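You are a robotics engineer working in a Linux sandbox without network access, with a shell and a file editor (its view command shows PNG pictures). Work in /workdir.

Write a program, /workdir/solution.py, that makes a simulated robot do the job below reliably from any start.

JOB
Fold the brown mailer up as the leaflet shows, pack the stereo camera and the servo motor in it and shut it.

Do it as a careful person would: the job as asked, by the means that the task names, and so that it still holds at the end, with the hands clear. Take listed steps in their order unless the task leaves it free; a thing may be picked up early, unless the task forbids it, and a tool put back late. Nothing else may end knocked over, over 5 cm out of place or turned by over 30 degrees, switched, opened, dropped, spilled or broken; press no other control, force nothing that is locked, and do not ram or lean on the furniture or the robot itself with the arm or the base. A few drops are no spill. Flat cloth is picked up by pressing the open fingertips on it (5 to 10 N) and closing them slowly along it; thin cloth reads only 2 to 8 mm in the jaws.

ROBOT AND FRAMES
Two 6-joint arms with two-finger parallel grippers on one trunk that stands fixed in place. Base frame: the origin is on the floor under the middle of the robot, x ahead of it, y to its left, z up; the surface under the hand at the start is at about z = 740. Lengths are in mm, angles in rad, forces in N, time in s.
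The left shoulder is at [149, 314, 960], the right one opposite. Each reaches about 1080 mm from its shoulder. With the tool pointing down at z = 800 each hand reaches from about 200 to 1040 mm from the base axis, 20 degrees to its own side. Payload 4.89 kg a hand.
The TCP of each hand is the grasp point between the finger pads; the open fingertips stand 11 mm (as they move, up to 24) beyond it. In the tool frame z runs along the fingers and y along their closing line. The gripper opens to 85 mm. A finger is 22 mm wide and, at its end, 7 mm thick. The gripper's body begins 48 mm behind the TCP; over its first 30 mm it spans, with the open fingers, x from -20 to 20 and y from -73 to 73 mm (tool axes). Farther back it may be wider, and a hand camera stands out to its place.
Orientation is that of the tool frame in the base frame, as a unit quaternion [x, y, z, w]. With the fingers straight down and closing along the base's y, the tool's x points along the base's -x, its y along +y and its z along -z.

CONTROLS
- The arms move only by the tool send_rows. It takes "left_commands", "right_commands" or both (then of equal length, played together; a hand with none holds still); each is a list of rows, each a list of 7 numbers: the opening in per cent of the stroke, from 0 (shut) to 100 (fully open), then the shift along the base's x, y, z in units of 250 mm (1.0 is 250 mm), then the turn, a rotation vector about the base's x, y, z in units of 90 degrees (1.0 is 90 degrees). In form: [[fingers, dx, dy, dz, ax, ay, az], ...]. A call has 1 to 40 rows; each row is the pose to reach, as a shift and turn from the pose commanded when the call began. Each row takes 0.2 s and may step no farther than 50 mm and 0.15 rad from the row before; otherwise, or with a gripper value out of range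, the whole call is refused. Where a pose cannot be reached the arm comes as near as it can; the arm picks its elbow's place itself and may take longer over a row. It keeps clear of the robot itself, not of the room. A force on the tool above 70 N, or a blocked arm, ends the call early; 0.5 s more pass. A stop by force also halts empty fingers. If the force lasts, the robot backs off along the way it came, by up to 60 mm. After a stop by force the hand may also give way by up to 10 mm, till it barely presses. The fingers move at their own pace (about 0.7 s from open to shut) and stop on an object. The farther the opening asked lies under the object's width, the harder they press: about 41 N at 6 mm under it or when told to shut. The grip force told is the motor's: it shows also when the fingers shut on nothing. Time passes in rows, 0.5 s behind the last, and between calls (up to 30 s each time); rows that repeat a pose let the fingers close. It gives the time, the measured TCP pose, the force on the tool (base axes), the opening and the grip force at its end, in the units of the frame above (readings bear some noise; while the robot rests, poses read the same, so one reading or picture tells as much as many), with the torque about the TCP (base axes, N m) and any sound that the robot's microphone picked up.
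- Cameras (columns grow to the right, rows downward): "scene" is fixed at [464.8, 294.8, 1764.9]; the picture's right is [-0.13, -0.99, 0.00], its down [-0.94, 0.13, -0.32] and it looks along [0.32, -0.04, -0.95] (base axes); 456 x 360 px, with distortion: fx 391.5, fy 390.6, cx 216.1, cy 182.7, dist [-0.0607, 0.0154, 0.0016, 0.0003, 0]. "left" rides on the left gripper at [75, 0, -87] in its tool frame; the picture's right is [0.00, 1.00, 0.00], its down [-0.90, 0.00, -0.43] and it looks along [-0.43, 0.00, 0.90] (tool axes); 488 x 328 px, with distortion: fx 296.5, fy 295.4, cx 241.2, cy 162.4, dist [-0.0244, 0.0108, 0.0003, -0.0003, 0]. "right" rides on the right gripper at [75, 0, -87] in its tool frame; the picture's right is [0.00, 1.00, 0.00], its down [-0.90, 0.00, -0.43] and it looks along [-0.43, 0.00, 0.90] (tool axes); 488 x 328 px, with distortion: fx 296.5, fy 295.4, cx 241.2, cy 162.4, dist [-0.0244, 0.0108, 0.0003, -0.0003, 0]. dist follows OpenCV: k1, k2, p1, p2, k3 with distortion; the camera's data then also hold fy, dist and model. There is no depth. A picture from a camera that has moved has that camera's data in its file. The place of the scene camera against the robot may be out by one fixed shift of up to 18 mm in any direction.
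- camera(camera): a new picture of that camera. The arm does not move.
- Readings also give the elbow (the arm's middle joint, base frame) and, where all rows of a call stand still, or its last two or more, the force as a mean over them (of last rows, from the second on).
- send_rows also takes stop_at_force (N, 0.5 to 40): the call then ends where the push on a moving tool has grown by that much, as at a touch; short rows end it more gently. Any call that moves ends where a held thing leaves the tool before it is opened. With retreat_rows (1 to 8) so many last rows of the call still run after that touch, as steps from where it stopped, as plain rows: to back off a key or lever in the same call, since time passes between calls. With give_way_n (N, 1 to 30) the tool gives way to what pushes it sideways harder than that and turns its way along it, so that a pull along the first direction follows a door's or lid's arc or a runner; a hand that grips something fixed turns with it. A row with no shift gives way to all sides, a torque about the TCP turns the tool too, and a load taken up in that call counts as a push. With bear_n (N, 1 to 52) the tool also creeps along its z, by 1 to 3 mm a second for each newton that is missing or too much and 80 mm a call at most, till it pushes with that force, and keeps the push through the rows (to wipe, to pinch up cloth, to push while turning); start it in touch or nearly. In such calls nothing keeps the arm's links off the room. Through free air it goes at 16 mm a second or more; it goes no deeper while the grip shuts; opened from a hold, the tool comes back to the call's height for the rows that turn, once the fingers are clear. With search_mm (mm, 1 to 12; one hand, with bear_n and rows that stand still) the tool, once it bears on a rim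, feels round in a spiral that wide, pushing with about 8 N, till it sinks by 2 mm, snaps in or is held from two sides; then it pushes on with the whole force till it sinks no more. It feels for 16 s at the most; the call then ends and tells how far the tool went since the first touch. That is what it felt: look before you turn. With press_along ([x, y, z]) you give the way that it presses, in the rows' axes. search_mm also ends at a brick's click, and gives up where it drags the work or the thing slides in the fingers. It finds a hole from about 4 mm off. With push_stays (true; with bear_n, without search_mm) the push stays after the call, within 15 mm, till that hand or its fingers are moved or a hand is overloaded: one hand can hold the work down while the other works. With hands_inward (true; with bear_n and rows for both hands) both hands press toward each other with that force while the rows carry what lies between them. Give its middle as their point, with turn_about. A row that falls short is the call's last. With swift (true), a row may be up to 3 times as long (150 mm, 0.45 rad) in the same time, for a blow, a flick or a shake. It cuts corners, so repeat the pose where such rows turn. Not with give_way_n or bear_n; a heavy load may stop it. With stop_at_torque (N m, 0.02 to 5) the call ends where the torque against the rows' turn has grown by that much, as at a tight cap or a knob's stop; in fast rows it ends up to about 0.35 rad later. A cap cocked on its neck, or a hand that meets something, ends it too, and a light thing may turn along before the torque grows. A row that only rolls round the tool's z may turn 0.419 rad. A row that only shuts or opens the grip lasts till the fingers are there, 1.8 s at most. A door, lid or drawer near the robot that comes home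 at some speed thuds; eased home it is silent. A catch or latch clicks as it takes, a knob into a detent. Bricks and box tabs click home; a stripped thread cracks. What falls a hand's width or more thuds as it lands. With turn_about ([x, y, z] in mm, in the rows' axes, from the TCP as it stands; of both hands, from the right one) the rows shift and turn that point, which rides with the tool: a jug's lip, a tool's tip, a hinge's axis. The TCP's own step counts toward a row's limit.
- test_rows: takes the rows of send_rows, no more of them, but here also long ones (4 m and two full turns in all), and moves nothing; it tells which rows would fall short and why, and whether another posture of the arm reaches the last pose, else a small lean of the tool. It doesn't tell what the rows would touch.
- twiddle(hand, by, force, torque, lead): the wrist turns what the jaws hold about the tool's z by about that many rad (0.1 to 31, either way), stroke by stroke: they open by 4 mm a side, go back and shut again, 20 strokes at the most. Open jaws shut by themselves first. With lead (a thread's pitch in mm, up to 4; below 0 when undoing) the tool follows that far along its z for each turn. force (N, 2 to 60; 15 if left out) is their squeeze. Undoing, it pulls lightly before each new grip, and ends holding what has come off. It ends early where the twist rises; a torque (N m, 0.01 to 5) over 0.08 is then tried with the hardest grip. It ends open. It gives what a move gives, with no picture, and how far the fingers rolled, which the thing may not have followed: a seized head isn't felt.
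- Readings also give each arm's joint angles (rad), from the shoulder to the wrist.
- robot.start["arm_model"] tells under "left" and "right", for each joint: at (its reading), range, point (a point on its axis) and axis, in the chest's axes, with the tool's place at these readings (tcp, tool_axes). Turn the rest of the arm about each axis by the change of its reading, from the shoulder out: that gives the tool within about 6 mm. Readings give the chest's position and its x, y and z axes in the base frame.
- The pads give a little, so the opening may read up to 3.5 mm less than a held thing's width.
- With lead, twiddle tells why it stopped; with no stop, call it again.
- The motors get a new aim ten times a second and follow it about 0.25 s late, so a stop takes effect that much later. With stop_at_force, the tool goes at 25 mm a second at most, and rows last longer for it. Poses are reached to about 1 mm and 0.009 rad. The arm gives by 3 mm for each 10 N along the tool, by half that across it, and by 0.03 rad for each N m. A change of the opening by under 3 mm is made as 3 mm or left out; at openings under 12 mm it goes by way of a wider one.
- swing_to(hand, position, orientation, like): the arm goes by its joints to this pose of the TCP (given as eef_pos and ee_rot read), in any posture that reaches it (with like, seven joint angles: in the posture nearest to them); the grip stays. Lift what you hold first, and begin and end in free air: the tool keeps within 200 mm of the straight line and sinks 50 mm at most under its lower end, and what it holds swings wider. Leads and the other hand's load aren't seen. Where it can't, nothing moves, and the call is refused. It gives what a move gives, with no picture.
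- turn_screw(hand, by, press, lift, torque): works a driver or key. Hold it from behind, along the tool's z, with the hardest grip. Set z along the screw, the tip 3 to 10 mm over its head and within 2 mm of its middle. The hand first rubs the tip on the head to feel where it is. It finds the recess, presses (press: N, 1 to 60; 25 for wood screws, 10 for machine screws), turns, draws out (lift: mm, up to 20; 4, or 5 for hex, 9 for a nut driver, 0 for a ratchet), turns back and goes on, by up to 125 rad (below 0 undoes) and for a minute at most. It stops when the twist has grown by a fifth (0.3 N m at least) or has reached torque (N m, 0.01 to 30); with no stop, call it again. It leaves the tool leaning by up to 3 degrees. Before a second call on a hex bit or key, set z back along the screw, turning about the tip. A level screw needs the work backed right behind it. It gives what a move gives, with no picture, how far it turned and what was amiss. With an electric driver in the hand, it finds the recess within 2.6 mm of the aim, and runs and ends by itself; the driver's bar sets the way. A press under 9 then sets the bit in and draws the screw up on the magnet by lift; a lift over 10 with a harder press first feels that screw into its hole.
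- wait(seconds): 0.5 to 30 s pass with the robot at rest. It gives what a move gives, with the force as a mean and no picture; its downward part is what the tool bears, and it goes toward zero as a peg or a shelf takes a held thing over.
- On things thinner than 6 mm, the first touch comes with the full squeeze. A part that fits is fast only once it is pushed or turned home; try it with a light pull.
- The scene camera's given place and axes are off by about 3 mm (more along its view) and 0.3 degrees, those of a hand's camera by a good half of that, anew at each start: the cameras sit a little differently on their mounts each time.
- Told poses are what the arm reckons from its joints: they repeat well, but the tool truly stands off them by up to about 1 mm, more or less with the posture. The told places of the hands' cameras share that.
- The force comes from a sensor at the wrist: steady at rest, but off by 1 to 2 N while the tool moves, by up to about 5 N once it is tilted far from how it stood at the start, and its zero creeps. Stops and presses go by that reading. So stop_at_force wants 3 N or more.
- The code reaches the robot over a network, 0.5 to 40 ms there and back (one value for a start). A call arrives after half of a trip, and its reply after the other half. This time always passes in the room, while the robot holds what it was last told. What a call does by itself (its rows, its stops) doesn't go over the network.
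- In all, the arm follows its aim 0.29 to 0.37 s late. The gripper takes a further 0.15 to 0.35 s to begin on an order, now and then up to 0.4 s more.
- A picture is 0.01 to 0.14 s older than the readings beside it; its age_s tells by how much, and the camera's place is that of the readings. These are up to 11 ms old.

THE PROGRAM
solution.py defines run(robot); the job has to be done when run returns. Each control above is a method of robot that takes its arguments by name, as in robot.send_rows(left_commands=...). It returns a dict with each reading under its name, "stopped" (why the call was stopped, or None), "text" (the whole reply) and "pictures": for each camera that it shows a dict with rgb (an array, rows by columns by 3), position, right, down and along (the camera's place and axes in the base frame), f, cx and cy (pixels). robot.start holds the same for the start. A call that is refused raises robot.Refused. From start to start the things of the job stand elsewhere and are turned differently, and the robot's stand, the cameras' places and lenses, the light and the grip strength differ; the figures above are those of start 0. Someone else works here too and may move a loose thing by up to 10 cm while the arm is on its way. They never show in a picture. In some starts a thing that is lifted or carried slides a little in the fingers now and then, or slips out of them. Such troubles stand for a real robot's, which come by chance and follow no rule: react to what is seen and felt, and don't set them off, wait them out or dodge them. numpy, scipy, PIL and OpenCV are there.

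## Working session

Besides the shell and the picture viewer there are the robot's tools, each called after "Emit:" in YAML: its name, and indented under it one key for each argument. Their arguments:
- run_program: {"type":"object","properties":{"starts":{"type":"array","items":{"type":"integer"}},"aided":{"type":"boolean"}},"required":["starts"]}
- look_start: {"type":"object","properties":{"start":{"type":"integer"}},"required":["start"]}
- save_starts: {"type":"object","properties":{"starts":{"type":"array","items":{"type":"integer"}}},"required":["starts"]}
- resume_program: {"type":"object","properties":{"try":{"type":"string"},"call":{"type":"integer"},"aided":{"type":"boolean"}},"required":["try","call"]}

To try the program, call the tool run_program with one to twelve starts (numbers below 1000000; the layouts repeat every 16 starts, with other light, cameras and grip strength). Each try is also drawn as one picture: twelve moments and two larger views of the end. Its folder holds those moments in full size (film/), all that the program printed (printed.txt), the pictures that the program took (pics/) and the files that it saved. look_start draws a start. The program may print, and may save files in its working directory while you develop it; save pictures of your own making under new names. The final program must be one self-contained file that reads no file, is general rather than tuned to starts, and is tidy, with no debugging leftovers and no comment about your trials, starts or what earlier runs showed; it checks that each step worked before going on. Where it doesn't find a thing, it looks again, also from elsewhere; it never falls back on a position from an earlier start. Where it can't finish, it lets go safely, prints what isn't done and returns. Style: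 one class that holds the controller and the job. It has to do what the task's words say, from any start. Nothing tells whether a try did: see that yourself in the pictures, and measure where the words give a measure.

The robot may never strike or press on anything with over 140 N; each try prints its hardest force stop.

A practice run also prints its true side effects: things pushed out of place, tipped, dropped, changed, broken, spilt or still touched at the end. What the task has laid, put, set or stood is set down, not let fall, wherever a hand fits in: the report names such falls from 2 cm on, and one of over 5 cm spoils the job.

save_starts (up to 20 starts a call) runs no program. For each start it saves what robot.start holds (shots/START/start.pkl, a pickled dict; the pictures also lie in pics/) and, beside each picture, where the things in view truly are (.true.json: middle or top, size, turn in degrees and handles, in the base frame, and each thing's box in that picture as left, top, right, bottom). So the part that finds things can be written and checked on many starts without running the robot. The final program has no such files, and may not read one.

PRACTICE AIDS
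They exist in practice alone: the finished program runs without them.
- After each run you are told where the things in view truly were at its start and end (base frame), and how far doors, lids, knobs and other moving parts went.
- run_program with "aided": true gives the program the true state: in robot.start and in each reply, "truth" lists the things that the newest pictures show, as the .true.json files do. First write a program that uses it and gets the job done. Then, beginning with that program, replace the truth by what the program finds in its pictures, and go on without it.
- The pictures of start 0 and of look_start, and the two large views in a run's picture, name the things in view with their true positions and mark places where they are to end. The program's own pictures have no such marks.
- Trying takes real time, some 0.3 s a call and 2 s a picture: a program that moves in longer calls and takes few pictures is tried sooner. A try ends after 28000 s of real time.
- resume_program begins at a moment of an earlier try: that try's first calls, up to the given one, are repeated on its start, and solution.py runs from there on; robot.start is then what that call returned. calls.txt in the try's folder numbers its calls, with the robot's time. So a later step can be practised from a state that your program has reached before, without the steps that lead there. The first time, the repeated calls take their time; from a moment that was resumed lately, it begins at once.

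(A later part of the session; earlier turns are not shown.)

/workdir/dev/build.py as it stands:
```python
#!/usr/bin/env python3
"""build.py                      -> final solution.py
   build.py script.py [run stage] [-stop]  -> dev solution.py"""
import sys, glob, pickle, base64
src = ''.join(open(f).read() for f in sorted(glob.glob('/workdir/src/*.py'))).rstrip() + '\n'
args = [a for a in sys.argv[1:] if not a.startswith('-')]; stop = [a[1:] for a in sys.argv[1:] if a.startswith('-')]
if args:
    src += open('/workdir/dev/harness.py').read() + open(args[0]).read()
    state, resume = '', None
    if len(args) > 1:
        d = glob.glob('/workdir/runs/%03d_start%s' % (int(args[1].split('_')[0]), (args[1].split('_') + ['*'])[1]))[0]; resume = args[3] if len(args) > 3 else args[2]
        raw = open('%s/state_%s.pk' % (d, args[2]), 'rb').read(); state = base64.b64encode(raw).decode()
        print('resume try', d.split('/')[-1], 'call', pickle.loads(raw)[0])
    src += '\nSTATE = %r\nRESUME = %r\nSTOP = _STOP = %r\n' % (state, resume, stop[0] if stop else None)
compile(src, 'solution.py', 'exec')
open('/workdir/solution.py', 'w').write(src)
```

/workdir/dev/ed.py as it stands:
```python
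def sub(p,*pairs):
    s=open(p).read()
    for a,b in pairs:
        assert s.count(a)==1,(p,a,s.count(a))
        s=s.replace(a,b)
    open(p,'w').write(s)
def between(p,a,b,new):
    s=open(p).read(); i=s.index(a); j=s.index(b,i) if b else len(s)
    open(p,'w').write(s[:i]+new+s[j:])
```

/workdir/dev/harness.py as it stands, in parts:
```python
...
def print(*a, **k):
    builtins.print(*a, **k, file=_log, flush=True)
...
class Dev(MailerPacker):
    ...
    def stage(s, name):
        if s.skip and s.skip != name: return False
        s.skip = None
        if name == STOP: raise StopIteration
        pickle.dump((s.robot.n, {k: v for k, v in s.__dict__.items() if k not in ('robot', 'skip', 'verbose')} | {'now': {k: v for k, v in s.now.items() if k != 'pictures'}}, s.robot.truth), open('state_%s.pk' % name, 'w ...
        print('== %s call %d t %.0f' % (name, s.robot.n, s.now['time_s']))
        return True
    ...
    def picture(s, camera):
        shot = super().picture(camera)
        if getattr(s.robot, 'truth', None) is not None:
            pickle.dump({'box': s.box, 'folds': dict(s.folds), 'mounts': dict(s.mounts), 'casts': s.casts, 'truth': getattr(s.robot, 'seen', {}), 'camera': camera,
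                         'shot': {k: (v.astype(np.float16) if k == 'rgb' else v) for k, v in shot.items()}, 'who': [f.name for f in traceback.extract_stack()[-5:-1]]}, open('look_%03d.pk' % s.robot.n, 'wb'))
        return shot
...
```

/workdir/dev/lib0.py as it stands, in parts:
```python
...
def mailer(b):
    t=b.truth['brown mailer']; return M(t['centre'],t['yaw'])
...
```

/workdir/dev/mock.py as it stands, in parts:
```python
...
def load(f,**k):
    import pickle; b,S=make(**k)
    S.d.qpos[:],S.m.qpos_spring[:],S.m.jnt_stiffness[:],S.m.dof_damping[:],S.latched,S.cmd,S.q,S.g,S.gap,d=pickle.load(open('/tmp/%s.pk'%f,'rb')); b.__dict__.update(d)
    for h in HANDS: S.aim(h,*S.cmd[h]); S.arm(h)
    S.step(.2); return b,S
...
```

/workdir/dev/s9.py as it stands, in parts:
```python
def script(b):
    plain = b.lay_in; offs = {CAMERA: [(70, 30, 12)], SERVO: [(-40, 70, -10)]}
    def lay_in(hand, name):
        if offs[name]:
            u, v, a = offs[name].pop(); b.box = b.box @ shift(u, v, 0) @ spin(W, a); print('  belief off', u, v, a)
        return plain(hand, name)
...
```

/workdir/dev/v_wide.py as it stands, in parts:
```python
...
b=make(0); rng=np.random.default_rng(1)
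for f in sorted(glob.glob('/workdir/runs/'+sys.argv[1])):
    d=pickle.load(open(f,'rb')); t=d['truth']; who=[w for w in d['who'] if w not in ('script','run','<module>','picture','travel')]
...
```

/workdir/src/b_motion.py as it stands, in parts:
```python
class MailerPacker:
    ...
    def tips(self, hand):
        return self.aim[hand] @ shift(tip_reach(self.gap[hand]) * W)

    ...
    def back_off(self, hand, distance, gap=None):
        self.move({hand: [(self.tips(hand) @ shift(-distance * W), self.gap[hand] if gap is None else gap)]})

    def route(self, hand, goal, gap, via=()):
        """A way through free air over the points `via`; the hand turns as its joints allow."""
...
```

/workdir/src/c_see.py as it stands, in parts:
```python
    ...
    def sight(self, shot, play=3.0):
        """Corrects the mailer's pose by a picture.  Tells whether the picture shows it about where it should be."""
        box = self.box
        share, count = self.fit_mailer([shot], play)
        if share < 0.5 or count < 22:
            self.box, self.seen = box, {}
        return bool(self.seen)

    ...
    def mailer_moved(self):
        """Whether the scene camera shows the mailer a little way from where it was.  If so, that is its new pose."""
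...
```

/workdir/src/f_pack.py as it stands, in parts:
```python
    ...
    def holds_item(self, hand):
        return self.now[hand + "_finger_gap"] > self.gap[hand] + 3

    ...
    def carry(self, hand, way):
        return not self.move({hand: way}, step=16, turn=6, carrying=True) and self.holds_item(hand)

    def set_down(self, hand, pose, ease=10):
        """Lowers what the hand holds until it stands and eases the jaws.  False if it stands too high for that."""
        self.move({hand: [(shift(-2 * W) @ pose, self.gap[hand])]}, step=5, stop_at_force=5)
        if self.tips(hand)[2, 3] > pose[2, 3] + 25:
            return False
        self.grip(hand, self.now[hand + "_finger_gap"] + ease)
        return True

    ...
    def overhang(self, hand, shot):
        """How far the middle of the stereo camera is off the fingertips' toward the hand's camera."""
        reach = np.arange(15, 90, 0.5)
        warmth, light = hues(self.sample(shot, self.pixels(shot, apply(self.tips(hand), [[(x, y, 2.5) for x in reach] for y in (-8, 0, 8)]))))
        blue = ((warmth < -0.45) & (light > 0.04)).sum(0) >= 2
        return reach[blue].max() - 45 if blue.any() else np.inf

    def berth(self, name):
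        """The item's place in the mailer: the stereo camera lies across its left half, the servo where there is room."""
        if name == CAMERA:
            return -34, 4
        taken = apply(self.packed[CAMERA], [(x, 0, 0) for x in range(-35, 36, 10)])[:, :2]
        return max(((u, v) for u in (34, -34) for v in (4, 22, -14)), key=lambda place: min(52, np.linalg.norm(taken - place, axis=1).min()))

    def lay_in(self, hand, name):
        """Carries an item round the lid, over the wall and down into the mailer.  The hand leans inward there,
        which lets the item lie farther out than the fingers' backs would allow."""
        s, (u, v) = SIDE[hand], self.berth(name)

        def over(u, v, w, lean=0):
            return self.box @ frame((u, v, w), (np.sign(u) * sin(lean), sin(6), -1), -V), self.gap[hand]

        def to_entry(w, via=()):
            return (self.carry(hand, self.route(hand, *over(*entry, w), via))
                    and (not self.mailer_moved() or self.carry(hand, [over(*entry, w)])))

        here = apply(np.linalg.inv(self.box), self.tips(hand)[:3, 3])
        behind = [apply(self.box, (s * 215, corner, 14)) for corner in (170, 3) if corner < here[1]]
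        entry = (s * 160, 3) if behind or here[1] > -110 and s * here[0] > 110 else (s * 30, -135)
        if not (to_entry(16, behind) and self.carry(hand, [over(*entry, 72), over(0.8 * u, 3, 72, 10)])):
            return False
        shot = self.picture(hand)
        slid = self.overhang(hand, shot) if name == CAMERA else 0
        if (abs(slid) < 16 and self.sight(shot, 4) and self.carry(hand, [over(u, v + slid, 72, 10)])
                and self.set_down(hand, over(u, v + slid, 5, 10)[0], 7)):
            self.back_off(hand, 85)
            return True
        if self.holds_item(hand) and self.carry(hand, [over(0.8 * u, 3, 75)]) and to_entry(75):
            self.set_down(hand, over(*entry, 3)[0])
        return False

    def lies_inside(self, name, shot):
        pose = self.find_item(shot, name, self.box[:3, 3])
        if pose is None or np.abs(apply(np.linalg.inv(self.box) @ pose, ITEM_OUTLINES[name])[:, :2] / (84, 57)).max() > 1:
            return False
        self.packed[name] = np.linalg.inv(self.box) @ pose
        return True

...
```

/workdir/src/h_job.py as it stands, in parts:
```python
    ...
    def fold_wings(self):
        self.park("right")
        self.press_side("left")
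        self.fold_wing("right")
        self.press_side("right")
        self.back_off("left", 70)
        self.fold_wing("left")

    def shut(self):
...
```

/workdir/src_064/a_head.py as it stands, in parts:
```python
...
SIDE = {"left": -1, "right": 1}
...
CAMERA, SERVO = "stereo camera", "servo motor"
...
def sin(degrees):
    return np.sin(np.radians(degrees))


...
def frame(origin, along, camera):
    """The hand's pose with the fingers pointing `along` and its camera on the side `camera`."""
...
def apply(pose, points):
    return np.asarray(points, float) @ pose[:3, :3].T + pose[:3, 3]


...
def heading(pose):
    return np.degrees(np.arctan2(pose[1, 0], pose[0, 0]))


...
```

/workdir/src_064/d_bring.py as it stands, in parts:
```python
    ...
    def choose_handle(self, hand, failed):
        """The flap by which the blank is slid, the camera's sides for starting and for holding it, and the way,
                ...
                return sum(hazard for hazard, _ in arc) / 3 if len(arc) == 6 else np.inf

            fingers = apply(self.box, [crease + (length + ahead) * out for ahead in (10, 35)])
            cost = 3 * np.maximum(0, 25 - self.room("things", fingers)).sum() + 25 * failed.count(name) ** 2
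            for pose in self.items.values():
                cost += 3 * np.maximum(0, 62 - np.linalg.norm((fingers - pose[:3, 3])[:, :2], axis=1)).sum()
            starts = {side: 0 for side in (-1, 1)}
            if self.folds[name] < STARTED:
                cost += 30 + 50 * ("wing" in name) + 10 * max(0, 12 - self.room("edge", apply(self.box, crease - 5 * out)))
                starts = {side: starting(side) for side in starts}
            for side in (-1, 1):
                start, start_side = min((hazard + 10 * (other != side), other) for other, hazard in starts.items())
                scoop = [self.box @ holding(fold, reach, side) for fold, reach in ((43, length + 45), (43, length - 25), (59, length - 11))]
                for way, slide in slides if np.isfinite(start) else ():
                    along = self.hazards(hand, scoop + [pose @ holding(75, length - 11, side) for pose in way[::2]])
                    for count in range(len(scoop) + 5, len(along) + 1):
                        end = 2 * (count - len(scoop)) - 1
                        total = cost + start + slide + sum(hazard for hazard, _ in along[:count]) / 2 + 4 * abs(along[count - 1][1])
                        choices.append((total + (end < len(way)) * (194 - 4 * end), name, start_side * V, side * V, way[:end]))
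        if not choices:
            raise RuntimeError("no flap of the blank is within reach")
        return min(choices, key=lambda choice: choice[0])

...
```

```bash
cd /workdir; cat dev/v_plan.py; cat dev/harness.py
```

```text
exec(open('/workdir/dev/off.py').read())
ims=[]
for n in eval(sys.argv[1]):
    b=make(n); T=tbox(b.truth['brown mailer']); t=time.time()
    sh=b.prepared('scene',b.robot.start['pictures']['scene']); b.box=shift(700,200,741.5)
    b.spot_mailer(sh); b.fit_mailer([sh],5); rough=b.box; b.box=T
    b.mounts['scene'][:3]+=(b.box-rough)[:3,3]@sh['pose'][:3,:3]; b.fit_mailer([sh],1,['scene']); b.note_items(sh); b.map_table([sh])
    # the arms are in these pictures: drop the things that they make
    X,Y=np.meshgrid(MAP_CORNER[0]+5*np.arange(260),MAP_CORNER[1]+5*np.arange(340))
    fam=T[1,3]<200
    for k in ('things','tall'):
        m=(b.maps[k]<0)&(X>(500 if fam else 720)); f=(~m).astype(np.uint8)
        b.maps[k]=5*(cv2.distanceTransform(f,cv2.DIST_L2,5)-cv2.distanceTransform(1-f,cv2.DIST_L2,5)).clip(-200,200)
    spot=b.work_spot(); b.items[SERVO]=spot@shift(SERVO_PLACE); t=time.time()
    b.spot=spot
    try: c,name,c1,c2,way=b.choose_handle('left',[])
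    except RuntimeError as e: print(n,e); continue
    print(n,spot[:2,3],'%.0f'%c,name,c1[1],c2[1],len(way),'clear %.0f'%min(b.room('things',apply(p,RIM)).min() for p in way),'mid %.0f'%min(b.room('edge',apply(p,45*V)) for p in way),'%.1fs'%(time.time()-t))
    im=np.clip(b.plan_view(sh,MAP_CORNER,MAP_CELLS,MAP_CELL)*190,0,255).astype(np.uint8)
    px=lambda p: np.round((p[...,:2]-MAP_CORNER)/MAP_CELL).astype(np.int32)
    for k,p in enumerate(way[5::5]):
        b.box=p; cv2.drawContours(im,blobs(b.silhouette(im.shape[:2],px)),-1,(0,50*k,255-50*k),1)
    cr,out,L=flap(name); cv2.polylines(im,[px(np.array([apply(p,cr) for p in way]))],False,(255,0,0),2); cv2.circle(im,tuple(px(apply(spot,SERVO_PLACE)).tolist()),5,(255,128,0),-1)
    ims.append(np.ascontiguousarray(im.transpose(1,0,2)[::-1,::-1])[40:,30:290])
sheet(ims,6)


# ======================================================================= dev harness
import sys, builtins, pickle, base64, traceback, time as _time
np.set_printoptions(precision=1, suppress=True, linewidth=200)
_log = open('log.txt', 'w')
def print(*a, **k):
    builtins.print(*a, **k, file=_log, flush=True)
SHORT = {n: ''.join(w[0] for w in n.split()) for n in CREASES}
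TRUE = {'front wall': 'front', 'back wall': 'back', 'lid': 'lid', 'tuck flap': 'tuck'}
for _s in HANDS:
    for _a, _b in (('front ear', 'front ear'), ('back ear', 'back ear'), ('outer wall', 'outer'), ('wall top', 'top'), ('inner wall', 'inner'), ('lid wing', 'wing')):
        TRUE[f'{_s} {_a}'] = f'{_s} {_b}'
DEFAULTS = {'packed': {}, 'clicks': 0, 'pushing': set(), 'unloaded': {h: np.zeros(3) for h in HANDS}}
class Counted:
    def __init__(s, robot, n):
        s._r, s.n, s.start, s.Refused, s.truth = robot, n, dict(robot.start), robot.Refused, {}
        s.note(robot.start)
    def note(s, rep):
        t = rep.get('truth')
        if t:
            s.seen = {x['name']: x for x in (t.get('things', t) if isinstance(t, dict) else t)}
            s.truth.update(s.seen)
    def __getattr__(s, name):
        f = getattr(s._r, name)
        def call(**k):
            rep = f(**k); s.n += 1; s.note(rep)
            more = [l for l in rep.get('text', '').split('\n') if l and not l.startswith(('left_', 'right_', 'chest', 'time_s', 'left joints', 'right joints', 'stops so far'))]
            if name == 'wait': print('   wait', s.n)
            if name != 'camera' and more and not (len(more) == 1 and 'mean' in more[0]): print('   [%d]' % s.n, ' | '.join(more)[:260])
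            return rep
        return call
class Dev(MailerPacker):
    verbose = False
    def stage(s, name):
        if s.skip and s.skip != name: return False
        s.skip = None
        if name == STOP: raise StopIteration
        pickle.dump((s.robot.n, {k: v for k, v in s.__dict__.items() if k not in ('robot', 'skip', 'verbose')} | {'now': {k: v for k, v in s.now.items() if k != 'pictures'}}, s.robot.truth), open('state_%s.pk' % name, 'wb'))
        print('== %s call %d t %.0f' % (name, s.robot.n, s.now['time_s']))
        return True
    def true_box(s):
        t = s.robot.truth['brown mailer']
        return shift(*t['centre'][:2], s.table + HALF_CARD) @ spin(W, t['yaw'])
    def true_folds(s):
        return {TRUE[n[13:]]: t['now'] for n, t in s.robot.seen.items() if n[13:] in TRUE}
    def tell(s, tag='', cam='scene'):
        s.robot.camera(camera=cam); s.told(tag)
    def told(s, tag=''):
        if 'brown mailer' not in s.robot.truth: return
        D = np.linalg.inv(s.box) @ s.true_box(); t = s.robot.truth['brown mailer']
        print('  T', tag, ' '.join('%s%d' % (SHORT[k], a) for k, a in sorted(s.true_folds().items()) if abs(a) > 2), '| d', D[:2, 3], '%.0f' % np.degrees(np.arctan2(D[1, 0], D[0, 0])),
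              'z%.0f tilt%s' % (t['centre'][2], t.get('tilt')), '' if 'brown mailer' in s.robot.seen else 'UNSEEN', *s.hands())
    def hands(s, which=None):
        return ['%s%s g%.1f/%.0f' % (h[0].upper(), (s.box[:3, :3].T @ s.force(h)).round(0), s.now[h + '_finger_gap'], s.now[h + '_gripper_force']) for h in which or HANDS if which or np.linalg.norm(s.force(h)) > 1.5]
    def move(s, ways, *a, **k):
        r = super().move(ways, *a, **k)
        if s.verbose:
            print('   m%d' % s.robot.n, *[apply(np.linalg.inv(s.box), s.tips(h)[:3, 3]) for h in ways], *s.hands(ways), *[x for x in s.hands() if x[0].lower() not in [h[0] for h in ways]])
        return r
    def picture(s, camera):
        shot = super().picture(camera)
        if getattr(s.robot, 'truth', None) is not None:
            pickle.dump({'box': s.box, 'folds': dict(s.folds), 'mounts': dict(s.mounts), 'casts': s.casts, 'truth': getattr(s.robot, 'seen', {}), 'camera': camera,
                         'shot': {k: (v.astype(np.float16) if k == 'rgb' else v) for k, v in shot.items()}, 'who': [f.name for f in traceback.extract_stack()[-5:-1]]}, open('look_%03d.pk' % s.robot.n, 'wb'))
        return shot
    def fit_mailer(s, shots, play=4.0, calibrate=()):
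        old = s.box; r = super().fit_mailer(shots, play, calibrate); D = np.linalg.inv(old) @ s.box; e = ''
        if 'brown mailer' in getattr(s.robot, 'seen', {}):
            E = np.linalg.inv(s.true_box()) @ s.box; tf = s.true_folds()
            e = 'err %s ' % np.r_[E[:2, 3], heading(E)] + ' '.join('%s%d/%d' % (SHORT[k], a, tf[k]) for k, a in s.seen.items() if k in tf and abs(a - tf[k]) > 4)
        if 'brown mailer' in getattr(s.robot, 'seen', {}): e += ' |' + ' '.join('%s%d' % (SHORT[k], a) for k, a in sorted(tf.items()) if abs(a - s.folds[k]) > 9)
        print('  fit%d %s %s %.2f/%d moved %s' % (s.robot.n, traceback.extract_stack()[-3].name, shots[0]['camera'][0], *r, np.r_[D[:2, 3], heading(D)]), e, *[s.mounts[c] for c in calibrate])
        return r
    def find_item(s, shot, name, near=None):
        p = super().find_item(shot, name, near); t = getattr(s.robot, 'seen', {}).get(name)
        print('  item%d' % s.robot.n, name[:5], shot['camera'][0], None if p is None else np.r_[p[:2, 3], heading(p)] - (0 if t is None else np.r_[t['centre'][:2], t['yaw']]), '' if t is None else t['centre'])
        return p
    def spot_mailer(s, shot):
        old = s.box; top = super().spot_mailer(shot); D = np.linalg.inv(old) @ s.box; e = ''
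        if 'brown mailer' in s.robot.truth: E = np.linalg.inv(s.true_box()) @ s.box; e = 'err %s' % np.r_[E[:2, 3], heading(E)]
        print('  spot%d %.2f moved %s' % (s.robot.n, top, np.r_[D[:2, 3], heading(D)]), e); return top
    def choose_handle(s, *a):
        r = super().choose_handle(*a); print('  handle %.0f' % r[0], r[1], r[2][1], r[3][1], len(r[4]), 'spot', s.spot[:2, 3]); return r
    def peek(s, hand, eye, at, down=-W, via=()):
        """aim a hand camera (box frame)"""
        eye, at = apply(s.box, eye), apply(s.box, at)
        along = unit(at - eye); dn = s.box[:3, :3] @ np.array(down, float); dn = unit(dn - along * (dn @ along))
        R = np.column_stack([np.cross(dn, along), dn, along]) @ np.array([[0, 1, 0], [-.903, 0, -.43], [-.43, 0, .903]])
        P = shift(eye - R @ [75, 0, -87]); P[:3, :3] = Rotation.from_matrix(R).as_matrix()
        s.travel(hand, P @ shift(tip_reach(s.gap[hand]) * W), s.gap[hand], via)
def run(robot):
    n, state, truth = pickle.loads(base64.b64decode(STATE)) if STATE else (0, None, {})
    r = Counted(robot, n)
    if state:
        r.truth = {**truth, **r.truth}; r.seen = r.truth
        b = Dev.__new__(Dev); b.__dict__.update(DEFAULTS); b.__dict__.update(state); b.robot = r
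    else:
        b = Dev(r)
    b.skip = RESUME
    try:
        script(b)
        b.skip = None; b.stage('end')
    except StopIteration:
        b.skip = None; globals()['STOP'] = None; b.stage(_STOP)
    except Exception:
        tb = traceback.extract_tb(sys.exc_info()[2]); print('FAILED', repr(sys.exc_info()[1]), 'call', r.n, '/'.join('%s:%d' % (f.name, f.lineno) for f in tb[2:]))
        r.camera(camera='left'); r.camera(camera='right'); b.told('fail')
```

```bash
cd /workdir; for d in runs/055_* runs/064_* runs/069_*; do echo $d $(( ${d##*start} % 16 )) $(grep -h "handle" $d/log.txt | sed 's/spot.*//' | tr -s ' ' | tr '\n' ';'); done; sed -n 1,60p dev/off.py
```

```text
runs/055_start17 1 handle 66 right inner -1.0 -1.0 31 ; handle 33 left inner -1.0 -1.0 31 ;
runs/055_start19 3 handle 152 right wing 1.0 1.0 31 ;
runs/055_start25 9 handle 65 right inner -1.0 -1.0 31 ;
runs/055_start29 13 handle 60 right inner -1.0 -1.0 31 ; handle 32 left inner -1.0 -1.0 31 ;
runs/055_start30 14 handle 157 right inner 1.0 1.0 31 ;
runs/055_start31 15 handle 61 right inner -1.0 -1.0 31 ;
runs/064_start17 1 handle 66 right inner -1.0 -1.0 31 ; handle 32 left inner -1.0 -1.0 31 ;
runs/064_start18 2 handle 64 right inner -1.0 -1.0 31 ; handle 33 left inner -1.0 -1.0 31 ;
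runs/064_start19 3 handle 149 right inner 1.0 1.0 31 ;
runs/064_start21 5 handle 61 left inner -1.0 -1.0 31 ;
runs/064_start23 7 handle 65 right inner -1.0 -1.0 31 ;
runs/064_start26 10 handle 62 right inner -1.0 -1.0 31 ;
runs/064_start28 12 handle 68 right inner -1.0 -1.0 31 ;
runs/064_start30 14 handle 162 right inner 1.0 1.0 31 ;
runs/069_start32 0 handle 67 right inner -1.0 -1.0 31 ;
runs/069_start33 1 handle 66 right inner -1.0 -1.0 31 ; handle 33 left inner -1.0 -1.0 31 ;
runs/069_start34 2 handle 63 right inner -1.0 -1.0 31 ; handle 32 left inner -1.0 -1.0 31 ;
runs/069_start35 3 handle 147 right inner 1.0 1.0 31 ;
runs/069_start36 4 handle 65 right inner -1.0 -1.0 31 ; handle 90 right inner -1.0 -1.0 31 ; handle 165 right inner -1.0 -1.0 31 ;
runs/069_start37 5 handle 60 left inner -1.0 -1.0 31 ;
runs/069_start38 6 handle 191 left wing 1.0 1.0 31 ;
runs/069_start39 7 handle 65 right inner -1.0 -1.0 31 ;
runs/069_start40 8 handle 66 right inner -1.0 -1.0 31 ; handle 35 left inner -1.0 -1.0 31 ;
runs/069_start41 9 handle 65 right inner -1.0 -1.0 31 ;
runs/069_start43 11 handle 55 left inner -1.0 -1.0 31 ;
runs/069_start46 14 handle 146 right inner 1.0 1.0 31 ;
"""offline helpers: the real class without a robot"""
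import glob, pickle, json, sys, time
exec(''.join(open(f).read() for f in sorted(glob.glob('/workdir/src/*.py'))))
np.set_printoptions(precision=1, suppress=True, linewidth=200)
from PIL import Image
class Fake:
    def __init__(s, n): s.start = pickle.load(open(f'/workdir/shots/{n}/start.pkl', 'rb'))
def make(n):
    b = MailerPacker(Fake(n)); d = json.load(open(f'/workdir/shots/{n}/pics/000_scene.true.json'))
    b.truth = {x['name']: x for x in (d.get('things', d) if isinstance(d, dict) else d)}
    return b
def tbox(t): return shift(*t['centre'][:2], 741.5) @ spin(W, t['yaw'])
def err(b, T):
    D = np.linalg.inv(T) @ b.box; return np.r_[D[:2, 3], heading(D)]
def shot(b, f):
    d = json.load(open(f.replace('.png', '.json'))); d['rgb'] = np.array(Image.open(f).convert('RGB'))
    return b.prepared(f.split('_')[-1][:-4], d)
def draw(b, sh, k=0, z=2):
    im = cv2.resize(np.clip(sh['rgb'] * 190, 0, 255).astype(np.uint8), None, fx=z, fy=z, interpolation=cv2.INTER_CUBIC)
    old = b.folds; b.folds = {**old, **getattr(b, 'seen', {})}
    for n, c in OUTLINES.items():
        cv2.polylines(im, [np.round(np.clip((b.pixels(sh, apply(b.panel(n), c)) + .5) * z - .5, -3000, 3000) * 8).astype(np.int32)], True, (0, 90, 255), 1, cv2.LINE_AA, 3)
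    for n, (m, at, nr) in b.edges[k][0].items():
        r = ((b.pixels(sh, apply(b.panel(n), m)) - at) * nr).sum(1)
        for p, e in zip(at, r): cv2.circle(im, tuple(np.round((p + .5) * z - .5).astype(int)), 2, (0, 255, 0) if abs(e) < 1.5 else (255, 0, 0), -1)
    b.folds = old
    return im
def sheet(ims, cols, f='/workdir/pics/m.png'):
    h, w = max(i.shape[0] for i in ims), max(i.shape[1] for i in ims); out = np.zeros((h * -(-len(ims) // cols), w * cols, 3), np.uint8)
    for k, i in enumerate(ims): out[k // cols * h:k // cols * h + i.shape[0], k % cols * w:k % cols * w + i.shape[1]] = i
    Image.fromarray(out).save(f)
```

```bash
cd /workdir; cat > dev/v_plan2.py <<'E'
exec(open('/workdir/dev/off.py').read())
import os
src=open('/workdir/src/d_bring.py').read()
ns={}
exec('class X(MailerPacker):\n'+src.replace('return min(choices, key=lambda choice: choice[0])','return choices'),globals())
for run in sys.argv[1:]:
    d=glob.glob('/workdir/runs/'+run)[0]
    n,state,truth=pickle.load(open(d+'/state_bring_blank.pk','rb'))
    b=X.__new__(X); b.__dict__.update(state)
    ch=b.choose_handle('left',[])
    print(run, 'box',b.box[:2,3],'%.0f'%heading(b.box),'spot',b.spot[:2,3])
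    for name in sorted({c[1] for c in ch}):
        for c in sorted([c for c in ch if c[1]==name],key=lambda c:c[0])[:2]:
            print('   ',name,'%.0f'%c[0],c[2][1],c[3][1],len(c[4]))
E
python3 dev/v_plan2.py 069_start38 069_start35 069_start46 055_start19; ls runs | grep -E "start(6|22|54)$"
```

```text
069_start38 box [767.5 108.6] 80 spot [430.   5.]
    left wing 191 1.0 1.0 31
    left wing 222 1.0 -1.0 31
    right inner 200 1.0 1.0 21
    right inner 201 1.0 1.0 19
    right wing 193 1.0 1.0 31
    right wing 196 1.0 -1.0 31
069_start35 box [829.6 400.9] 104 spot [485. 100.]
    left wing 222 1.0 -1.0 31
    left wing 267 1.0 1.0 29
    right inner 147 1.0 1.0 31
    right inner 167 1.0 -1.0 31
    right wing 171 1.0 1.0 31
    right wing 236 1.0 1.0 27
069_start46 box [763.8  43.3] 92 spot [420.   0.]
    right inner 146 1.0 1.0 31
    right inner 190 1.0 1.0 23
    right wing 185 1.0 1.0 31
    right wing 213 1.0 1.0 29
055_start19 box [829.4 399.2] 104 spot [465. 100.]
    left wing 253 1.0 -1.0 31
    left wing 262 1.0 1.0 29
    right inner 161 1.0 1.0 31
    right inner 188 1.0 -1.0 31
    right wing 152 1.0 1.0 31
    right wing 229 1.0 1.0 29
041_start22
046_start6
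```

```bash
cd /workdir; grep -n -A32 "== pack_camera" runs/069_start41/log.txt | cut -c1-220; sed -n 205,245p runs/069_start41/calls.txt | cut -c1-200
```

```text
46:== pack_camera call 209 t 509
47-  fit212 find_mailer l 0.99/252 moved [ 0.6 -1.1  0.2] err [-0.2 -0.6  0.7]  |
48-  item212 stere l None [985.0, 553.0, 750.0]
49-  item214 stere l [ -0.9  -0.5 179.5] [985.0, 553.0, 750.0]
50-  item225 stere l [ -0.5   0.8 179.8] [870.0, 538.0, 750.0]
51-  fit232 lay_in l 0.02/2 moved [-0.   1.3  0.1] err [-71.2  -0.3 -11.1]  |
52-   [234] stopped in row 3 (left hand): the force on the tool changed by as much as was asked; the commanded pose now lies on the row's line, as far along as the tool got
53-  fit239 find_mailer l 0.24/60 moved [ 8.4  4.  10.7] err [-63.6   1.   -1.6]  |
54-  fit241 find_mailer s 0.67/296 moved [-2.7  2.5 -0.2] err [0.9 8.7 0.8]  |
55-  fit243 find_mailer l 0.92/178 moved [-0.3 -8.5 -1. ] err [ 0.6  0.3 -0.2]  |
56-  item243 stere l None [511.0, 237.0, 750.0]
57-  item245 stere l [  0.8   0.9 180.1] [511.0, 237.0, 750.0]
58-  fit252 lay_in l 0.76/85 moved [-1.5  0.6  0.1] err [-0.9  0.9 -0.2]  |
59-   [254] stopped in row 14 (left hand): the force on the tool changed by as much as was asked; the commanded pose now lies on the row's line, as far along as the tool got
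60-  fit258 find_mailer l 0.97/244 moved [ 1.  -1.3 -0. ] err [ 0.1 -0.4 -0.2]  |
61-  item258 stere l [  0.9  -0.2 180. ] [528.0, 42.0, 753.0]
62-== pack_servo call 258 t 608
63-  fit261 find_mailer r 0.98/250 moved [-0.5  0.7 -0.3] err [-0.4  0.4 -0.4]  |
64-  item261 servo r None [335.0, 56.0, 749.0]
65-  item263 servo r [0.5 0.8 0. ] [335.0, 56.0, 749.0]
66-  fit270 lay_in r 0.82/97 moved [-0.2  0.6 -0.3] err [-0.6  1.  -0.8]  |
67-   [272] stopped in row 14 (right hand): the force on the tool changed by as much as was asked; the commanded pose now lies on the row's line, as far along as the tool got
68-  fit276 find_mailer r 0.98/250 moved [-0.1 -0.9  0.3] err [-0.7  0.1 -0.5]  |
69-  item276 servo r [ 2.1  1.  -0.4] [548.0, -21.0, 752.0]
70-== fold_wings call 276 t 647
71-  fit279 press_side l 0.93/83 moved [1.2 0.5 0.2] err [ 0.5  0.6 -0.3]  |
72-  fit294 fold_wing r 0.87/158 moved [ 0.1  1.5 -0.1] err [0.4 1.1 0.6]  |rw94
73-  fit296 press_side r 0.91/98 moved [-0.6 -0.8 -0.2] err [-0.2  0.2  0.4]  |
74-  fit312 fold_wing l 0.79/132 moved [0.2 2.  0.5] err [-0.5  0.3 -0.1]  |lw94
75-== shut call 312 t 744
76-   [323] stopped in row 17 (left hand): the held thing left the tool; the commanded pose is now the measured one
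77-  fit333 shut l 0.86/199 moved [-0.5 -2.5  1.7] err [0.7 0.5 0.6] l86/91 |
78-== end call 333 t 803
205 502.4 s send_rows
206 504.6 s send_rows
207 505.8 s send_rows
208 508.0 s send_rows
209 509.3 s send_rows
210 514.7 s send_rows
211 518.8 s send_rows
212 518.8 s camera
213 524.5 s send_rows
214 524.5 s camera
215 525.3 s send_rows
216 528.5 s send_rows
217 532.5 s send_rows
218 533.6 s send_rows
219 535.8 s send_rows
220 537.0 s send_rows
221 538.4 s send_rows
222 539.8 s send_rows
223 540.8 s send_rows
224 542.3 s send_rows
225 542.3 s camera
226 543.1 s send_rows
227 546.3 s send_rows
228 550.3 s send_rows
229 551.3 s send_rows
230 559.2 s send_rows
231 562.4 s send_rows
232 562.4 s camera
233 566.0 s send_rows
234 567.2 s send_rows
235 568.6 s send_rows
236 570.0 s send_rows
237 571.0 s send_rows
238 573.6 s send_rows
239 573.6 s camera
240 577.4 s send_rows
241 577.4 s camera
242 581.8 s send_rows
243 581.8 s camera
244 584.6 s send_rows
245 584.6 s camera
```

```bash
cd /workdir; grep -n -E "==|lw" runs/069_start38/log.txt | cut -c1-170 | head -50; grep -n -E "rw|lw" runs/055_start19/log.txt | cut -c1-170 | head -30; grep -h handle runs/046_start6/log.txt runs/041_start22/log.txt
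```

```text
1:== survey call 0 t 0
9:== clear_work_spot call 8 t 16
12:== bring_blank call 20 t 44
15:  fit29 started l 0.74/91 moved [ 1.4 -0.4  0.2] err [ 1.6 -0.4 -0.5] lw17/22 |
17:== fold_front_wall call 39 t 100
23:== fold_back_wall call 66 t 162
27:== fold_left_ears call 95 t 229
29:== fold_right_ears call 116 t 284
30:  fit119 steady l 0.80/135 moved [ 0.3 -0.2  0.4] err [-0.   1.   0.3] lw30/37 |
31:== raise_side_walls call 143 t 355
38:== lock_right_wall call 188 t 455
41:  fit201 right_walls l 0.96/78 moved [-0.1 -0.1 -0. ] err [ 0.4  0.2 -0. ]  |lw18
42:  fit204 roll_side r 0.74/145 moved [ 0.1  0.  -0.2] err [ 0.6  0.2 -0.2] l-3/-8 |lw16
44:== lock_left_wall call 211 t 508
45:  fit214 roll_side l 0.69/173 moved [-1.1  1.   0.4] err [-0.5  0.2  0.1]  |lw17
47:== pack_camera call 224 t 545
48:  fit227 find_mailer l 0.84/209 moved [-0.3 -1.2  0.1] err [-0.8  0.   0.2]  |lw85
14:  fit28 started l 0.76/89 moved [-1.  -1.1 -0.5] err [-2.2 -2.2 -0.2] rw13/20 |
28:  T fail rw41 | d [-1.2  1.6] 1 z741 tilt0  L[ 1. -0.  2.] g40.3/0 R[ 2. -1. 20.] g0.0/14
  handle 186 right inner -1.0 -1.0 31 spot [460.  25.]
  handle 192 right inner -1.0 -1.0 31 spot [460.  25.]
  handle 189 right inner -1.0 -1.0 31 spot [460.  25.]
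  handle 183 right inner -1.0 -1.0 31 spot [460.  25.]
  handle 186 right inner -1.0 -1.0 31 spot [460.  25.]
  handle 181 right inner 1.0 1.0 31 spot [425.  20.]
  handle 35 left inner -1.0 -1.0 31 spot [425.  20.]
  handle 8 left inner -1.0 -1.0 31 spot [425.  20.]
  handle 7 left inner -1.0 -1.0 31 spot [425.  20.]
  handle 8 left inner -1.0 -1.0 31 spot [425.  20.]
  handle 7 left inner -1.0 -1.0 31 spot [425.  20.]
  handle 8 left inner -1.0 -1.0 31 spot [425.  20.]
  handle 8 left inner -1.0 -1.0 31 spot [425.  20.]
```

```bash
cd /workdir; for d in runs/*; do n=${d##*start}; if [ $((n%16)) = 6 ]; then echo $d; grep -h -E "handle|FAILED|== end" $d/log.txt | cut -c1-150; fi; done; tail -12 runs/055_start19/log.txt | cut -c1-200
```

```text
runs/041_start22
  handle 181 right inner 1.0 1.0 31 spot [425.  20.]
  handle 35 left inner -1.0 -1.0 31 spot [425.  20.]
  handle 8 left inner -1.0 -1.0 31 spot [425.  20.]
  handle 7 left inner -1.0 -1.0 31 spot [425.  20.]
  handle 8 left inner -1.0 -1.0 31 spot [425.  20.]
  handle 7 left inner -1.0 -1.0 31 spot [425.  20.]
  handle 8 left inner -1.0 -1.0 31 spot [425.  20.]
  handle 8 left inner -1.0 -1.0 31 spot [425.  20.]
runs/046_start6
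  handle 186 right inner -1.0 -1.0 31 spot [460.  25.]
  handle 192 right inner -1.0 -1.0 31 spot [460.  25.]
  handle 189 right inner -1.0 -1.0 31 spot [460.  25.]
  handle 183 right inner -1.0 -1.0 31 spot [460.  25.]
  handle 186 right inner -1.0 -1.0 31 spot [460.  25.]
== end call 413 t 1022
runs/069_start38
  handle 191 left wing 1.0 1.0 31 spot [430.   5.]
FAILED RuntimeError('the stereo camera is out of reach') call 237 pack_camera:1344/pack:1197/pick:1086/item_grasp:1075
runs/071_start38
FAILED AttributeError("'Dev' object has no attribute 'mailer_moved'") call 255 pack_camera:1347/pack:1205/lay_in:1175/to_entry:1170
runs/072_start38
FAILED RuntimeError("the stereo camera can't be picked up") call 348 pack_camera:1358/pack:1211/pick:1117
  fit44 fold_end_walls r 0.99/435 moved [-2.3  0.4  0.1] err [-0.4 -0.1 -0.3]  | [-1.5 -0.6  0.6  0.1 -0.1 -0. ]
  fit46 pin_base r 0.85/72 moved [-0.3 -1.1 -0.3] err [-0.7 -1.2 -0.6]  |
  fit51 start_front_wall l 0.91/48 moved [1.9 0.3 0.1] err [ 1.2 -1.8 -0.6]  |
  fit56 started l 0.84/97 moved [-0.  -0.3 -0.1] err [ 1.2 -2.1 -0.7]  |f0
  fit58 start_front_wall l 0.94/50 moved [0.5 0.6 0. ] err [ 1.7 -1.5 -0.6]  |
  fit63 started l 0.84/97 moved [-0.8 -0.6 -0.1] err [ 0.9 -2.1 -0.7]  |f0
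  fit65 start_front_wall l 0.94/51 moved [0.3 0.7 0.1] err [ 1.3 -1.4 -0.6]  |
  fit70 started l 0.86/98 moved [-0.7 -0.5 -0.1] err [ 0.5 -1.9 -0.7]  |f0
  fit72 start_front_wall l 0.92/46 moved [1.1 0.8 0. ] err [ 1.7 -1.1 -0.6]  |
  fit77 started l 0.86/98 moved [-1.5 -0.5 -0.2] err [ 1.2 -1.7 -0.8]  |f0
FAILED RuntimeError("the front panel won't come up") call 77 fold_end_walls:1281/raise_front_wall:902/take_flap:844
  T fail rw41 | d [-1.2  1.6] 1 z741 tilt0  L[ 1. -0.  2.] g40.3/0 R[ 2. -1. 20.] g0.0/14
```

```bash
cd /workdir; head -50 runs/046_start6/log.txt | cut -c1-190; python3 - <<'E'
exec(open('/workdir/dev/off.py').read())
d='/workdir/runs/069_start38'
n,state,truth=pickle.load(open(d+'/state_bring_blank.pk','rb'))
src=open('/workdir/src/d_bring.py').read()
exec('class X(MailerPacker):\n'+src.replace('return min(choices, key=lambda choice: choice[0])','return choices').replace("choices.append((total +","(name=='right inner' and count==len(along) and print(name,side,start_side,'cost',cost,'start',start,'slide %.0f'%slide,count,np.array(along).T)),choices.append((total +"),globals())
b=X.__new__(X); b.__dict__.update(state)
ch=b.choose_handle('left',[])
E
```

```text
== survey call 0 t 0
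  fit4 script s 0.84/198 moved [-0.3 -1.5 -0.8] err [-9.4  4.   0.2]  |
  fit8 survey l 0.92/377 moved [ 8.7 -5.3  0.2] err [-0.7 -1.3  0.4]  | [ 0.4  0.2  0.2 -0.   0.   0. ]
  fit8 script s 0.90/213 moved [0.  0.  0.1] err [-0.7 -1.3  0.4]  | [-6.3  7.7 11.7 -0.1 -0.   0. ]
  item8 stere l None [1045.0, 99.0, 750.0]
  item8 stere s [-0.3  0.6  0. ] [1045.0, 99.0, 750.0]
  item8 servo l [ 0.9 -0.9  0. ] [586.0, -41.0, 749.0]
  item8 servo s [ 1.7 -1.7  0. ] [586.0, -41.0, 749.0]
== clear_work_spot call 8 t 16
  item10 servo l [ 1.5 -1.   0. ] [586.0, -41.0, 749.0]
   [15] stopped in row 20 (left hand): the held thing left the tool; the commanded pose is now the measured one
  item19 servo l [ 0.7 -0.7  0.5] [473.0, -3.0, 749.0]
  item21 servo l [ 0.8 -0.5  0.5] [473.0, -3.0, 749.0]
== bring_blank call 30 t 59
  handle 186 right inner -1.0 -1.0 31 spot [460.  25.]
  fit32 tip_up l 0.87/40 moved [ 1.6 -0.3  0. ] err [ 1.  -1.5  0.5]  |
   [36] left hand out of reach, approached as far as the arm can: row 8 (row 8: joint 6 at its end (1 is at the shoulder); short by 5.0 mm and 0.07 rad)
   wait 39
  fit41 started l 0.84/140 moved [ 4.2  1.5 -0.9] err [ 0.2 -0.9 -0.4]  |ri5
  fit48 find_mailer l 0.85/162 moved [-13.9  -0.1   0. ] err [-1.4 -1.  -0.4]  |
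  handle 192 right inner -1.0 -1.0 31 spot [460.  25.]
  fit50 tip_up l 0.78/35 moved [ 1.8 -0.3  0.1] err [ 0.4 -1.3 -0.3] ri0/5 |
   [54] left hand out of reach, approached as far as the arm can: row 9 (row 9: joint 6 at its end (1 is at the shoulder); short by 5.0 mm and 0.07 rad)
   wait 57
  fit59 started l 0.86/142 moved [ 3.9  1.1 -0.5] err [ 0.6 -1.9  0.2]  |ri7
  fit66 find_mailer l 0.83/157 moved [-15.7   0.6  -0.2] err [-0.8 -0.9  0. ]  |
  handle 189 right inner -1.0 -1.0 31 spot [460.  25.]
  fit68 tip_up l 0.73/33 moved [ 1.9 -0.1  0.1] err [ 1.2 -1.   0.1] ri0/6 |
   [72] left hand out of reach, approached as far as the arm can: row 9 (row 9: joint 6 at its end (1 is at the shoulder); short by 4.0 mm and 0.07 rad)
   wait 75
  fit77 started l 0.84/139 moved [-0.1  1.2 -0.4] err [ 0.3 -0.9 -0.3]  |ri7
  fit84 find_mailer l 0.83/159 moved [-13.6  -0.2   0. ] err [-1.1 -1.1 -0.3]  |
  handle 183 right inner -1.0 -1.0 31 spot [460.  25.]
  fit86 tip_up l 0.71/34 moved [1.7 0.4 0.1] err [ 0.7 -0.7 -0.2] ri0/7 |
   [90] left hand out of reach, approached as far as the arm can: row 9 (row 9: joint 6 at its end (1 is at the shoulder); short by 3.0 mm and 0.052 rad)
   wait 93
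  fit95 started l 0.87/142 moved [ 2.1  0.8 -0.4] err [ 0.  -1.5  0.4]  |ri8
  fit102 find_mailer l 0.84/160 moved [-19.2   0.9  -0.2] err [-0.6 -1.4  0.2]  |
  handle 186 right inner -1.0 -1.0 31 spot [460.  25.]
  fit104 tip_up l 0.61/28 moved [1.9 0.2 0. ] err [ 1.4 -1.2  0.3] ri0/8 |
   [108] left hand out of reach, approached as far as the arm can: row 10 (row 10: joint 6 at its end (1 is at the shoulder); short by 5.0 mm and 0.07 rad)
   wait 111
  fit113 started l 0.88/148 moved [-1.   1.8 -0.7] err [-0.4 -0.5 -0.4]  |ri9
  fit123 find_mailer l 1.00/221 moved [-11.4   2.6  -0.7] err [0.6 0.6 0.3]  |
== fold_end_walls call 123 t 286
  fit128 fold_end_walls r 1.00/437 moved [-0.2  0.2 -0.1] err [0.4 0.9 0.2]  | [ 0.1 -0.5 -1.1  0.1  0.1  0. ]
  fit130 pin_base r 0.88/74 moved [-0.2 -1.4 -0.2] err [ 0.2 -0.5 -0.1]  |
  fit135 start_front_wall l 0.82/49 moved [0.2 0.4 0.2] err [ 0.4 -1.1  0.2]  |
  fit140 started l 0.93/94 moved [-0.4  2.5 -0.2] err [ 0.1 -2.6  0. ]  |
== fold_back call 145 t 344
right inner -1 1 cost 30.0 start 10.0 slide 46 19 [[ 0.   0.   0.   0.   0.   0.   0.   0.   0.   0.   0.   0.  17.1 44.1 58.1 91.1 39.1  0.   0. ]
 [ 2.5  2.6  2.8  2.9  2.7  2.6  2.4  2.3  2.1  2.   1.8  1.7  1.5  1.4  1.2  1.1  1.   1.   0.9]]
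right inner 1 1 cost 30.0 start 0.0 slide 46 19 [[ 0.   0.   0.   0.   0.   0.   0.   0.   0.   0.   0.   0.   2.  30.1 58.1 91.1 39.1 22.  11. ]
 [-0.6 -0.6 -0.4 -0.2 -0.4 -0.6 -0.7 -0.9 -1.  -1.2 -1.3 -1.5 -1.6 -1.8 -1.9 -2.  -2.1 -2.2 -2.3]]
right inner 1 1 cost 30.0 start 0.0 slide 49 14 [[ 0.   0.   0.   0.   0.   0.   0.   0.   0.   0.   0.   0.   0.   0. ]
 [-0.6 -0.6 -0.4 -0.2  0.2  0.6  1.   1.2  1.4  1.6  1.8  2.   2.4  2.8]]
```

```bash
cd /workdir; python3 - <<'E'
exec(open('/workdir/dev/ed.py').read())
sub('src/d_bring.py',('cost += 30 + 50 * ("wing" in name)','cost += 30 + 150 * ("wing" in name)'))
between('src/f_pack.py','    def lay_in(','    def lies_inside(','''    def lay_in(self, hand, name):
        """Carries an item round the lid, over the wall in front of the lid's wing and down into the mailer.
        The hand leans inward there, which lets the item lie farther out than the fingers' backs would allow."""
        s, (u, v), crossing, high = SIDE[hand], self.berth(name), -28, 84

        def over(u, v, w, lean=0):
            return self.box @ frame((u, v, w), (np.sign(u) * sin(lean), sin(6), -1), -V), self.gap[hand]

        def to_entry(w, via=()):
            return (self.carry(hand, self.route(hand, *over(*entry, w), via))
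                    and (not self.mailer_moved() or self.carry(hand, [over(*entry, w)])))

        here = apply(np.linalg.inv(self.box), self.tips(hand)[:3, 3])
        behind = [apply(self.box, (s * 215, corner, 14)) for corner in (170, 0) if corner < here[1]]
        entry = (s * 160, crossing) if behind or here[1] > -110 and s * here[0] > 110 else (s * 30, -135)
        if not (to_entry(16, behind)
                and self.carry(hand, [over(*entry, high), over(0.8 * u, crossing, high, 10), over(0.8 * u, 3, 76, 10)])):
            return False
        shot = self.picture(hand)
        slid = self.overhang(hand, shot) if name == CAMERA else 0
        if (abs(slid) < 16 and self.sight(shot, 4) and self.carry(hand, [over(u, v + slid, 76, 10)])
                and self.set_down(hand, over(u, v + slid, 5, 10)[0], 7)):
            self.back_off(hand, 85)
            return True
        if self.holds_item(hand) and self.carry(hand, [over(0.8 * u, 3, high), over(0.8 * u, crossing, high)]) and to_entry(high):
            self.set_down(hand, over(*entry, 3)[0])
        return False

''')
E
cat dev/s9.py; python3 dev/build.py dev/s9.py 069_38 pack_camera
```

```text
def script(b):
    plain = b.lay_in; offs = {CAMERA: [(70, 30, 12)], SERVO: [(-40, 70, -10)]}
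    def lay_in(hand, name):
        if offs[name]:
            u, v, a = offs[name].pop(); b.box = b.box @ shift(u, v, 0) @ spin(W, a); print('  belief off', u, v, a)
        return plain(hand, name)
    b.lay_in = lay_in
    b.skip = None
    b.pack_camera(); b.pack_servo(); del b.lay_in
resume try 069_start38 call 224
```

```bash
cd /workdir; cat >> dev/s9.py <<'E'
    b.stage('fold_wings'); b.verbose = True; b.fold_wings(); b.verbose = False; b.stage('shut'); b.shut()
E
python3 dev/build.py dev/s9.py 069_38 pack_camera
```

```text
resume try 069_start38 call 224
```

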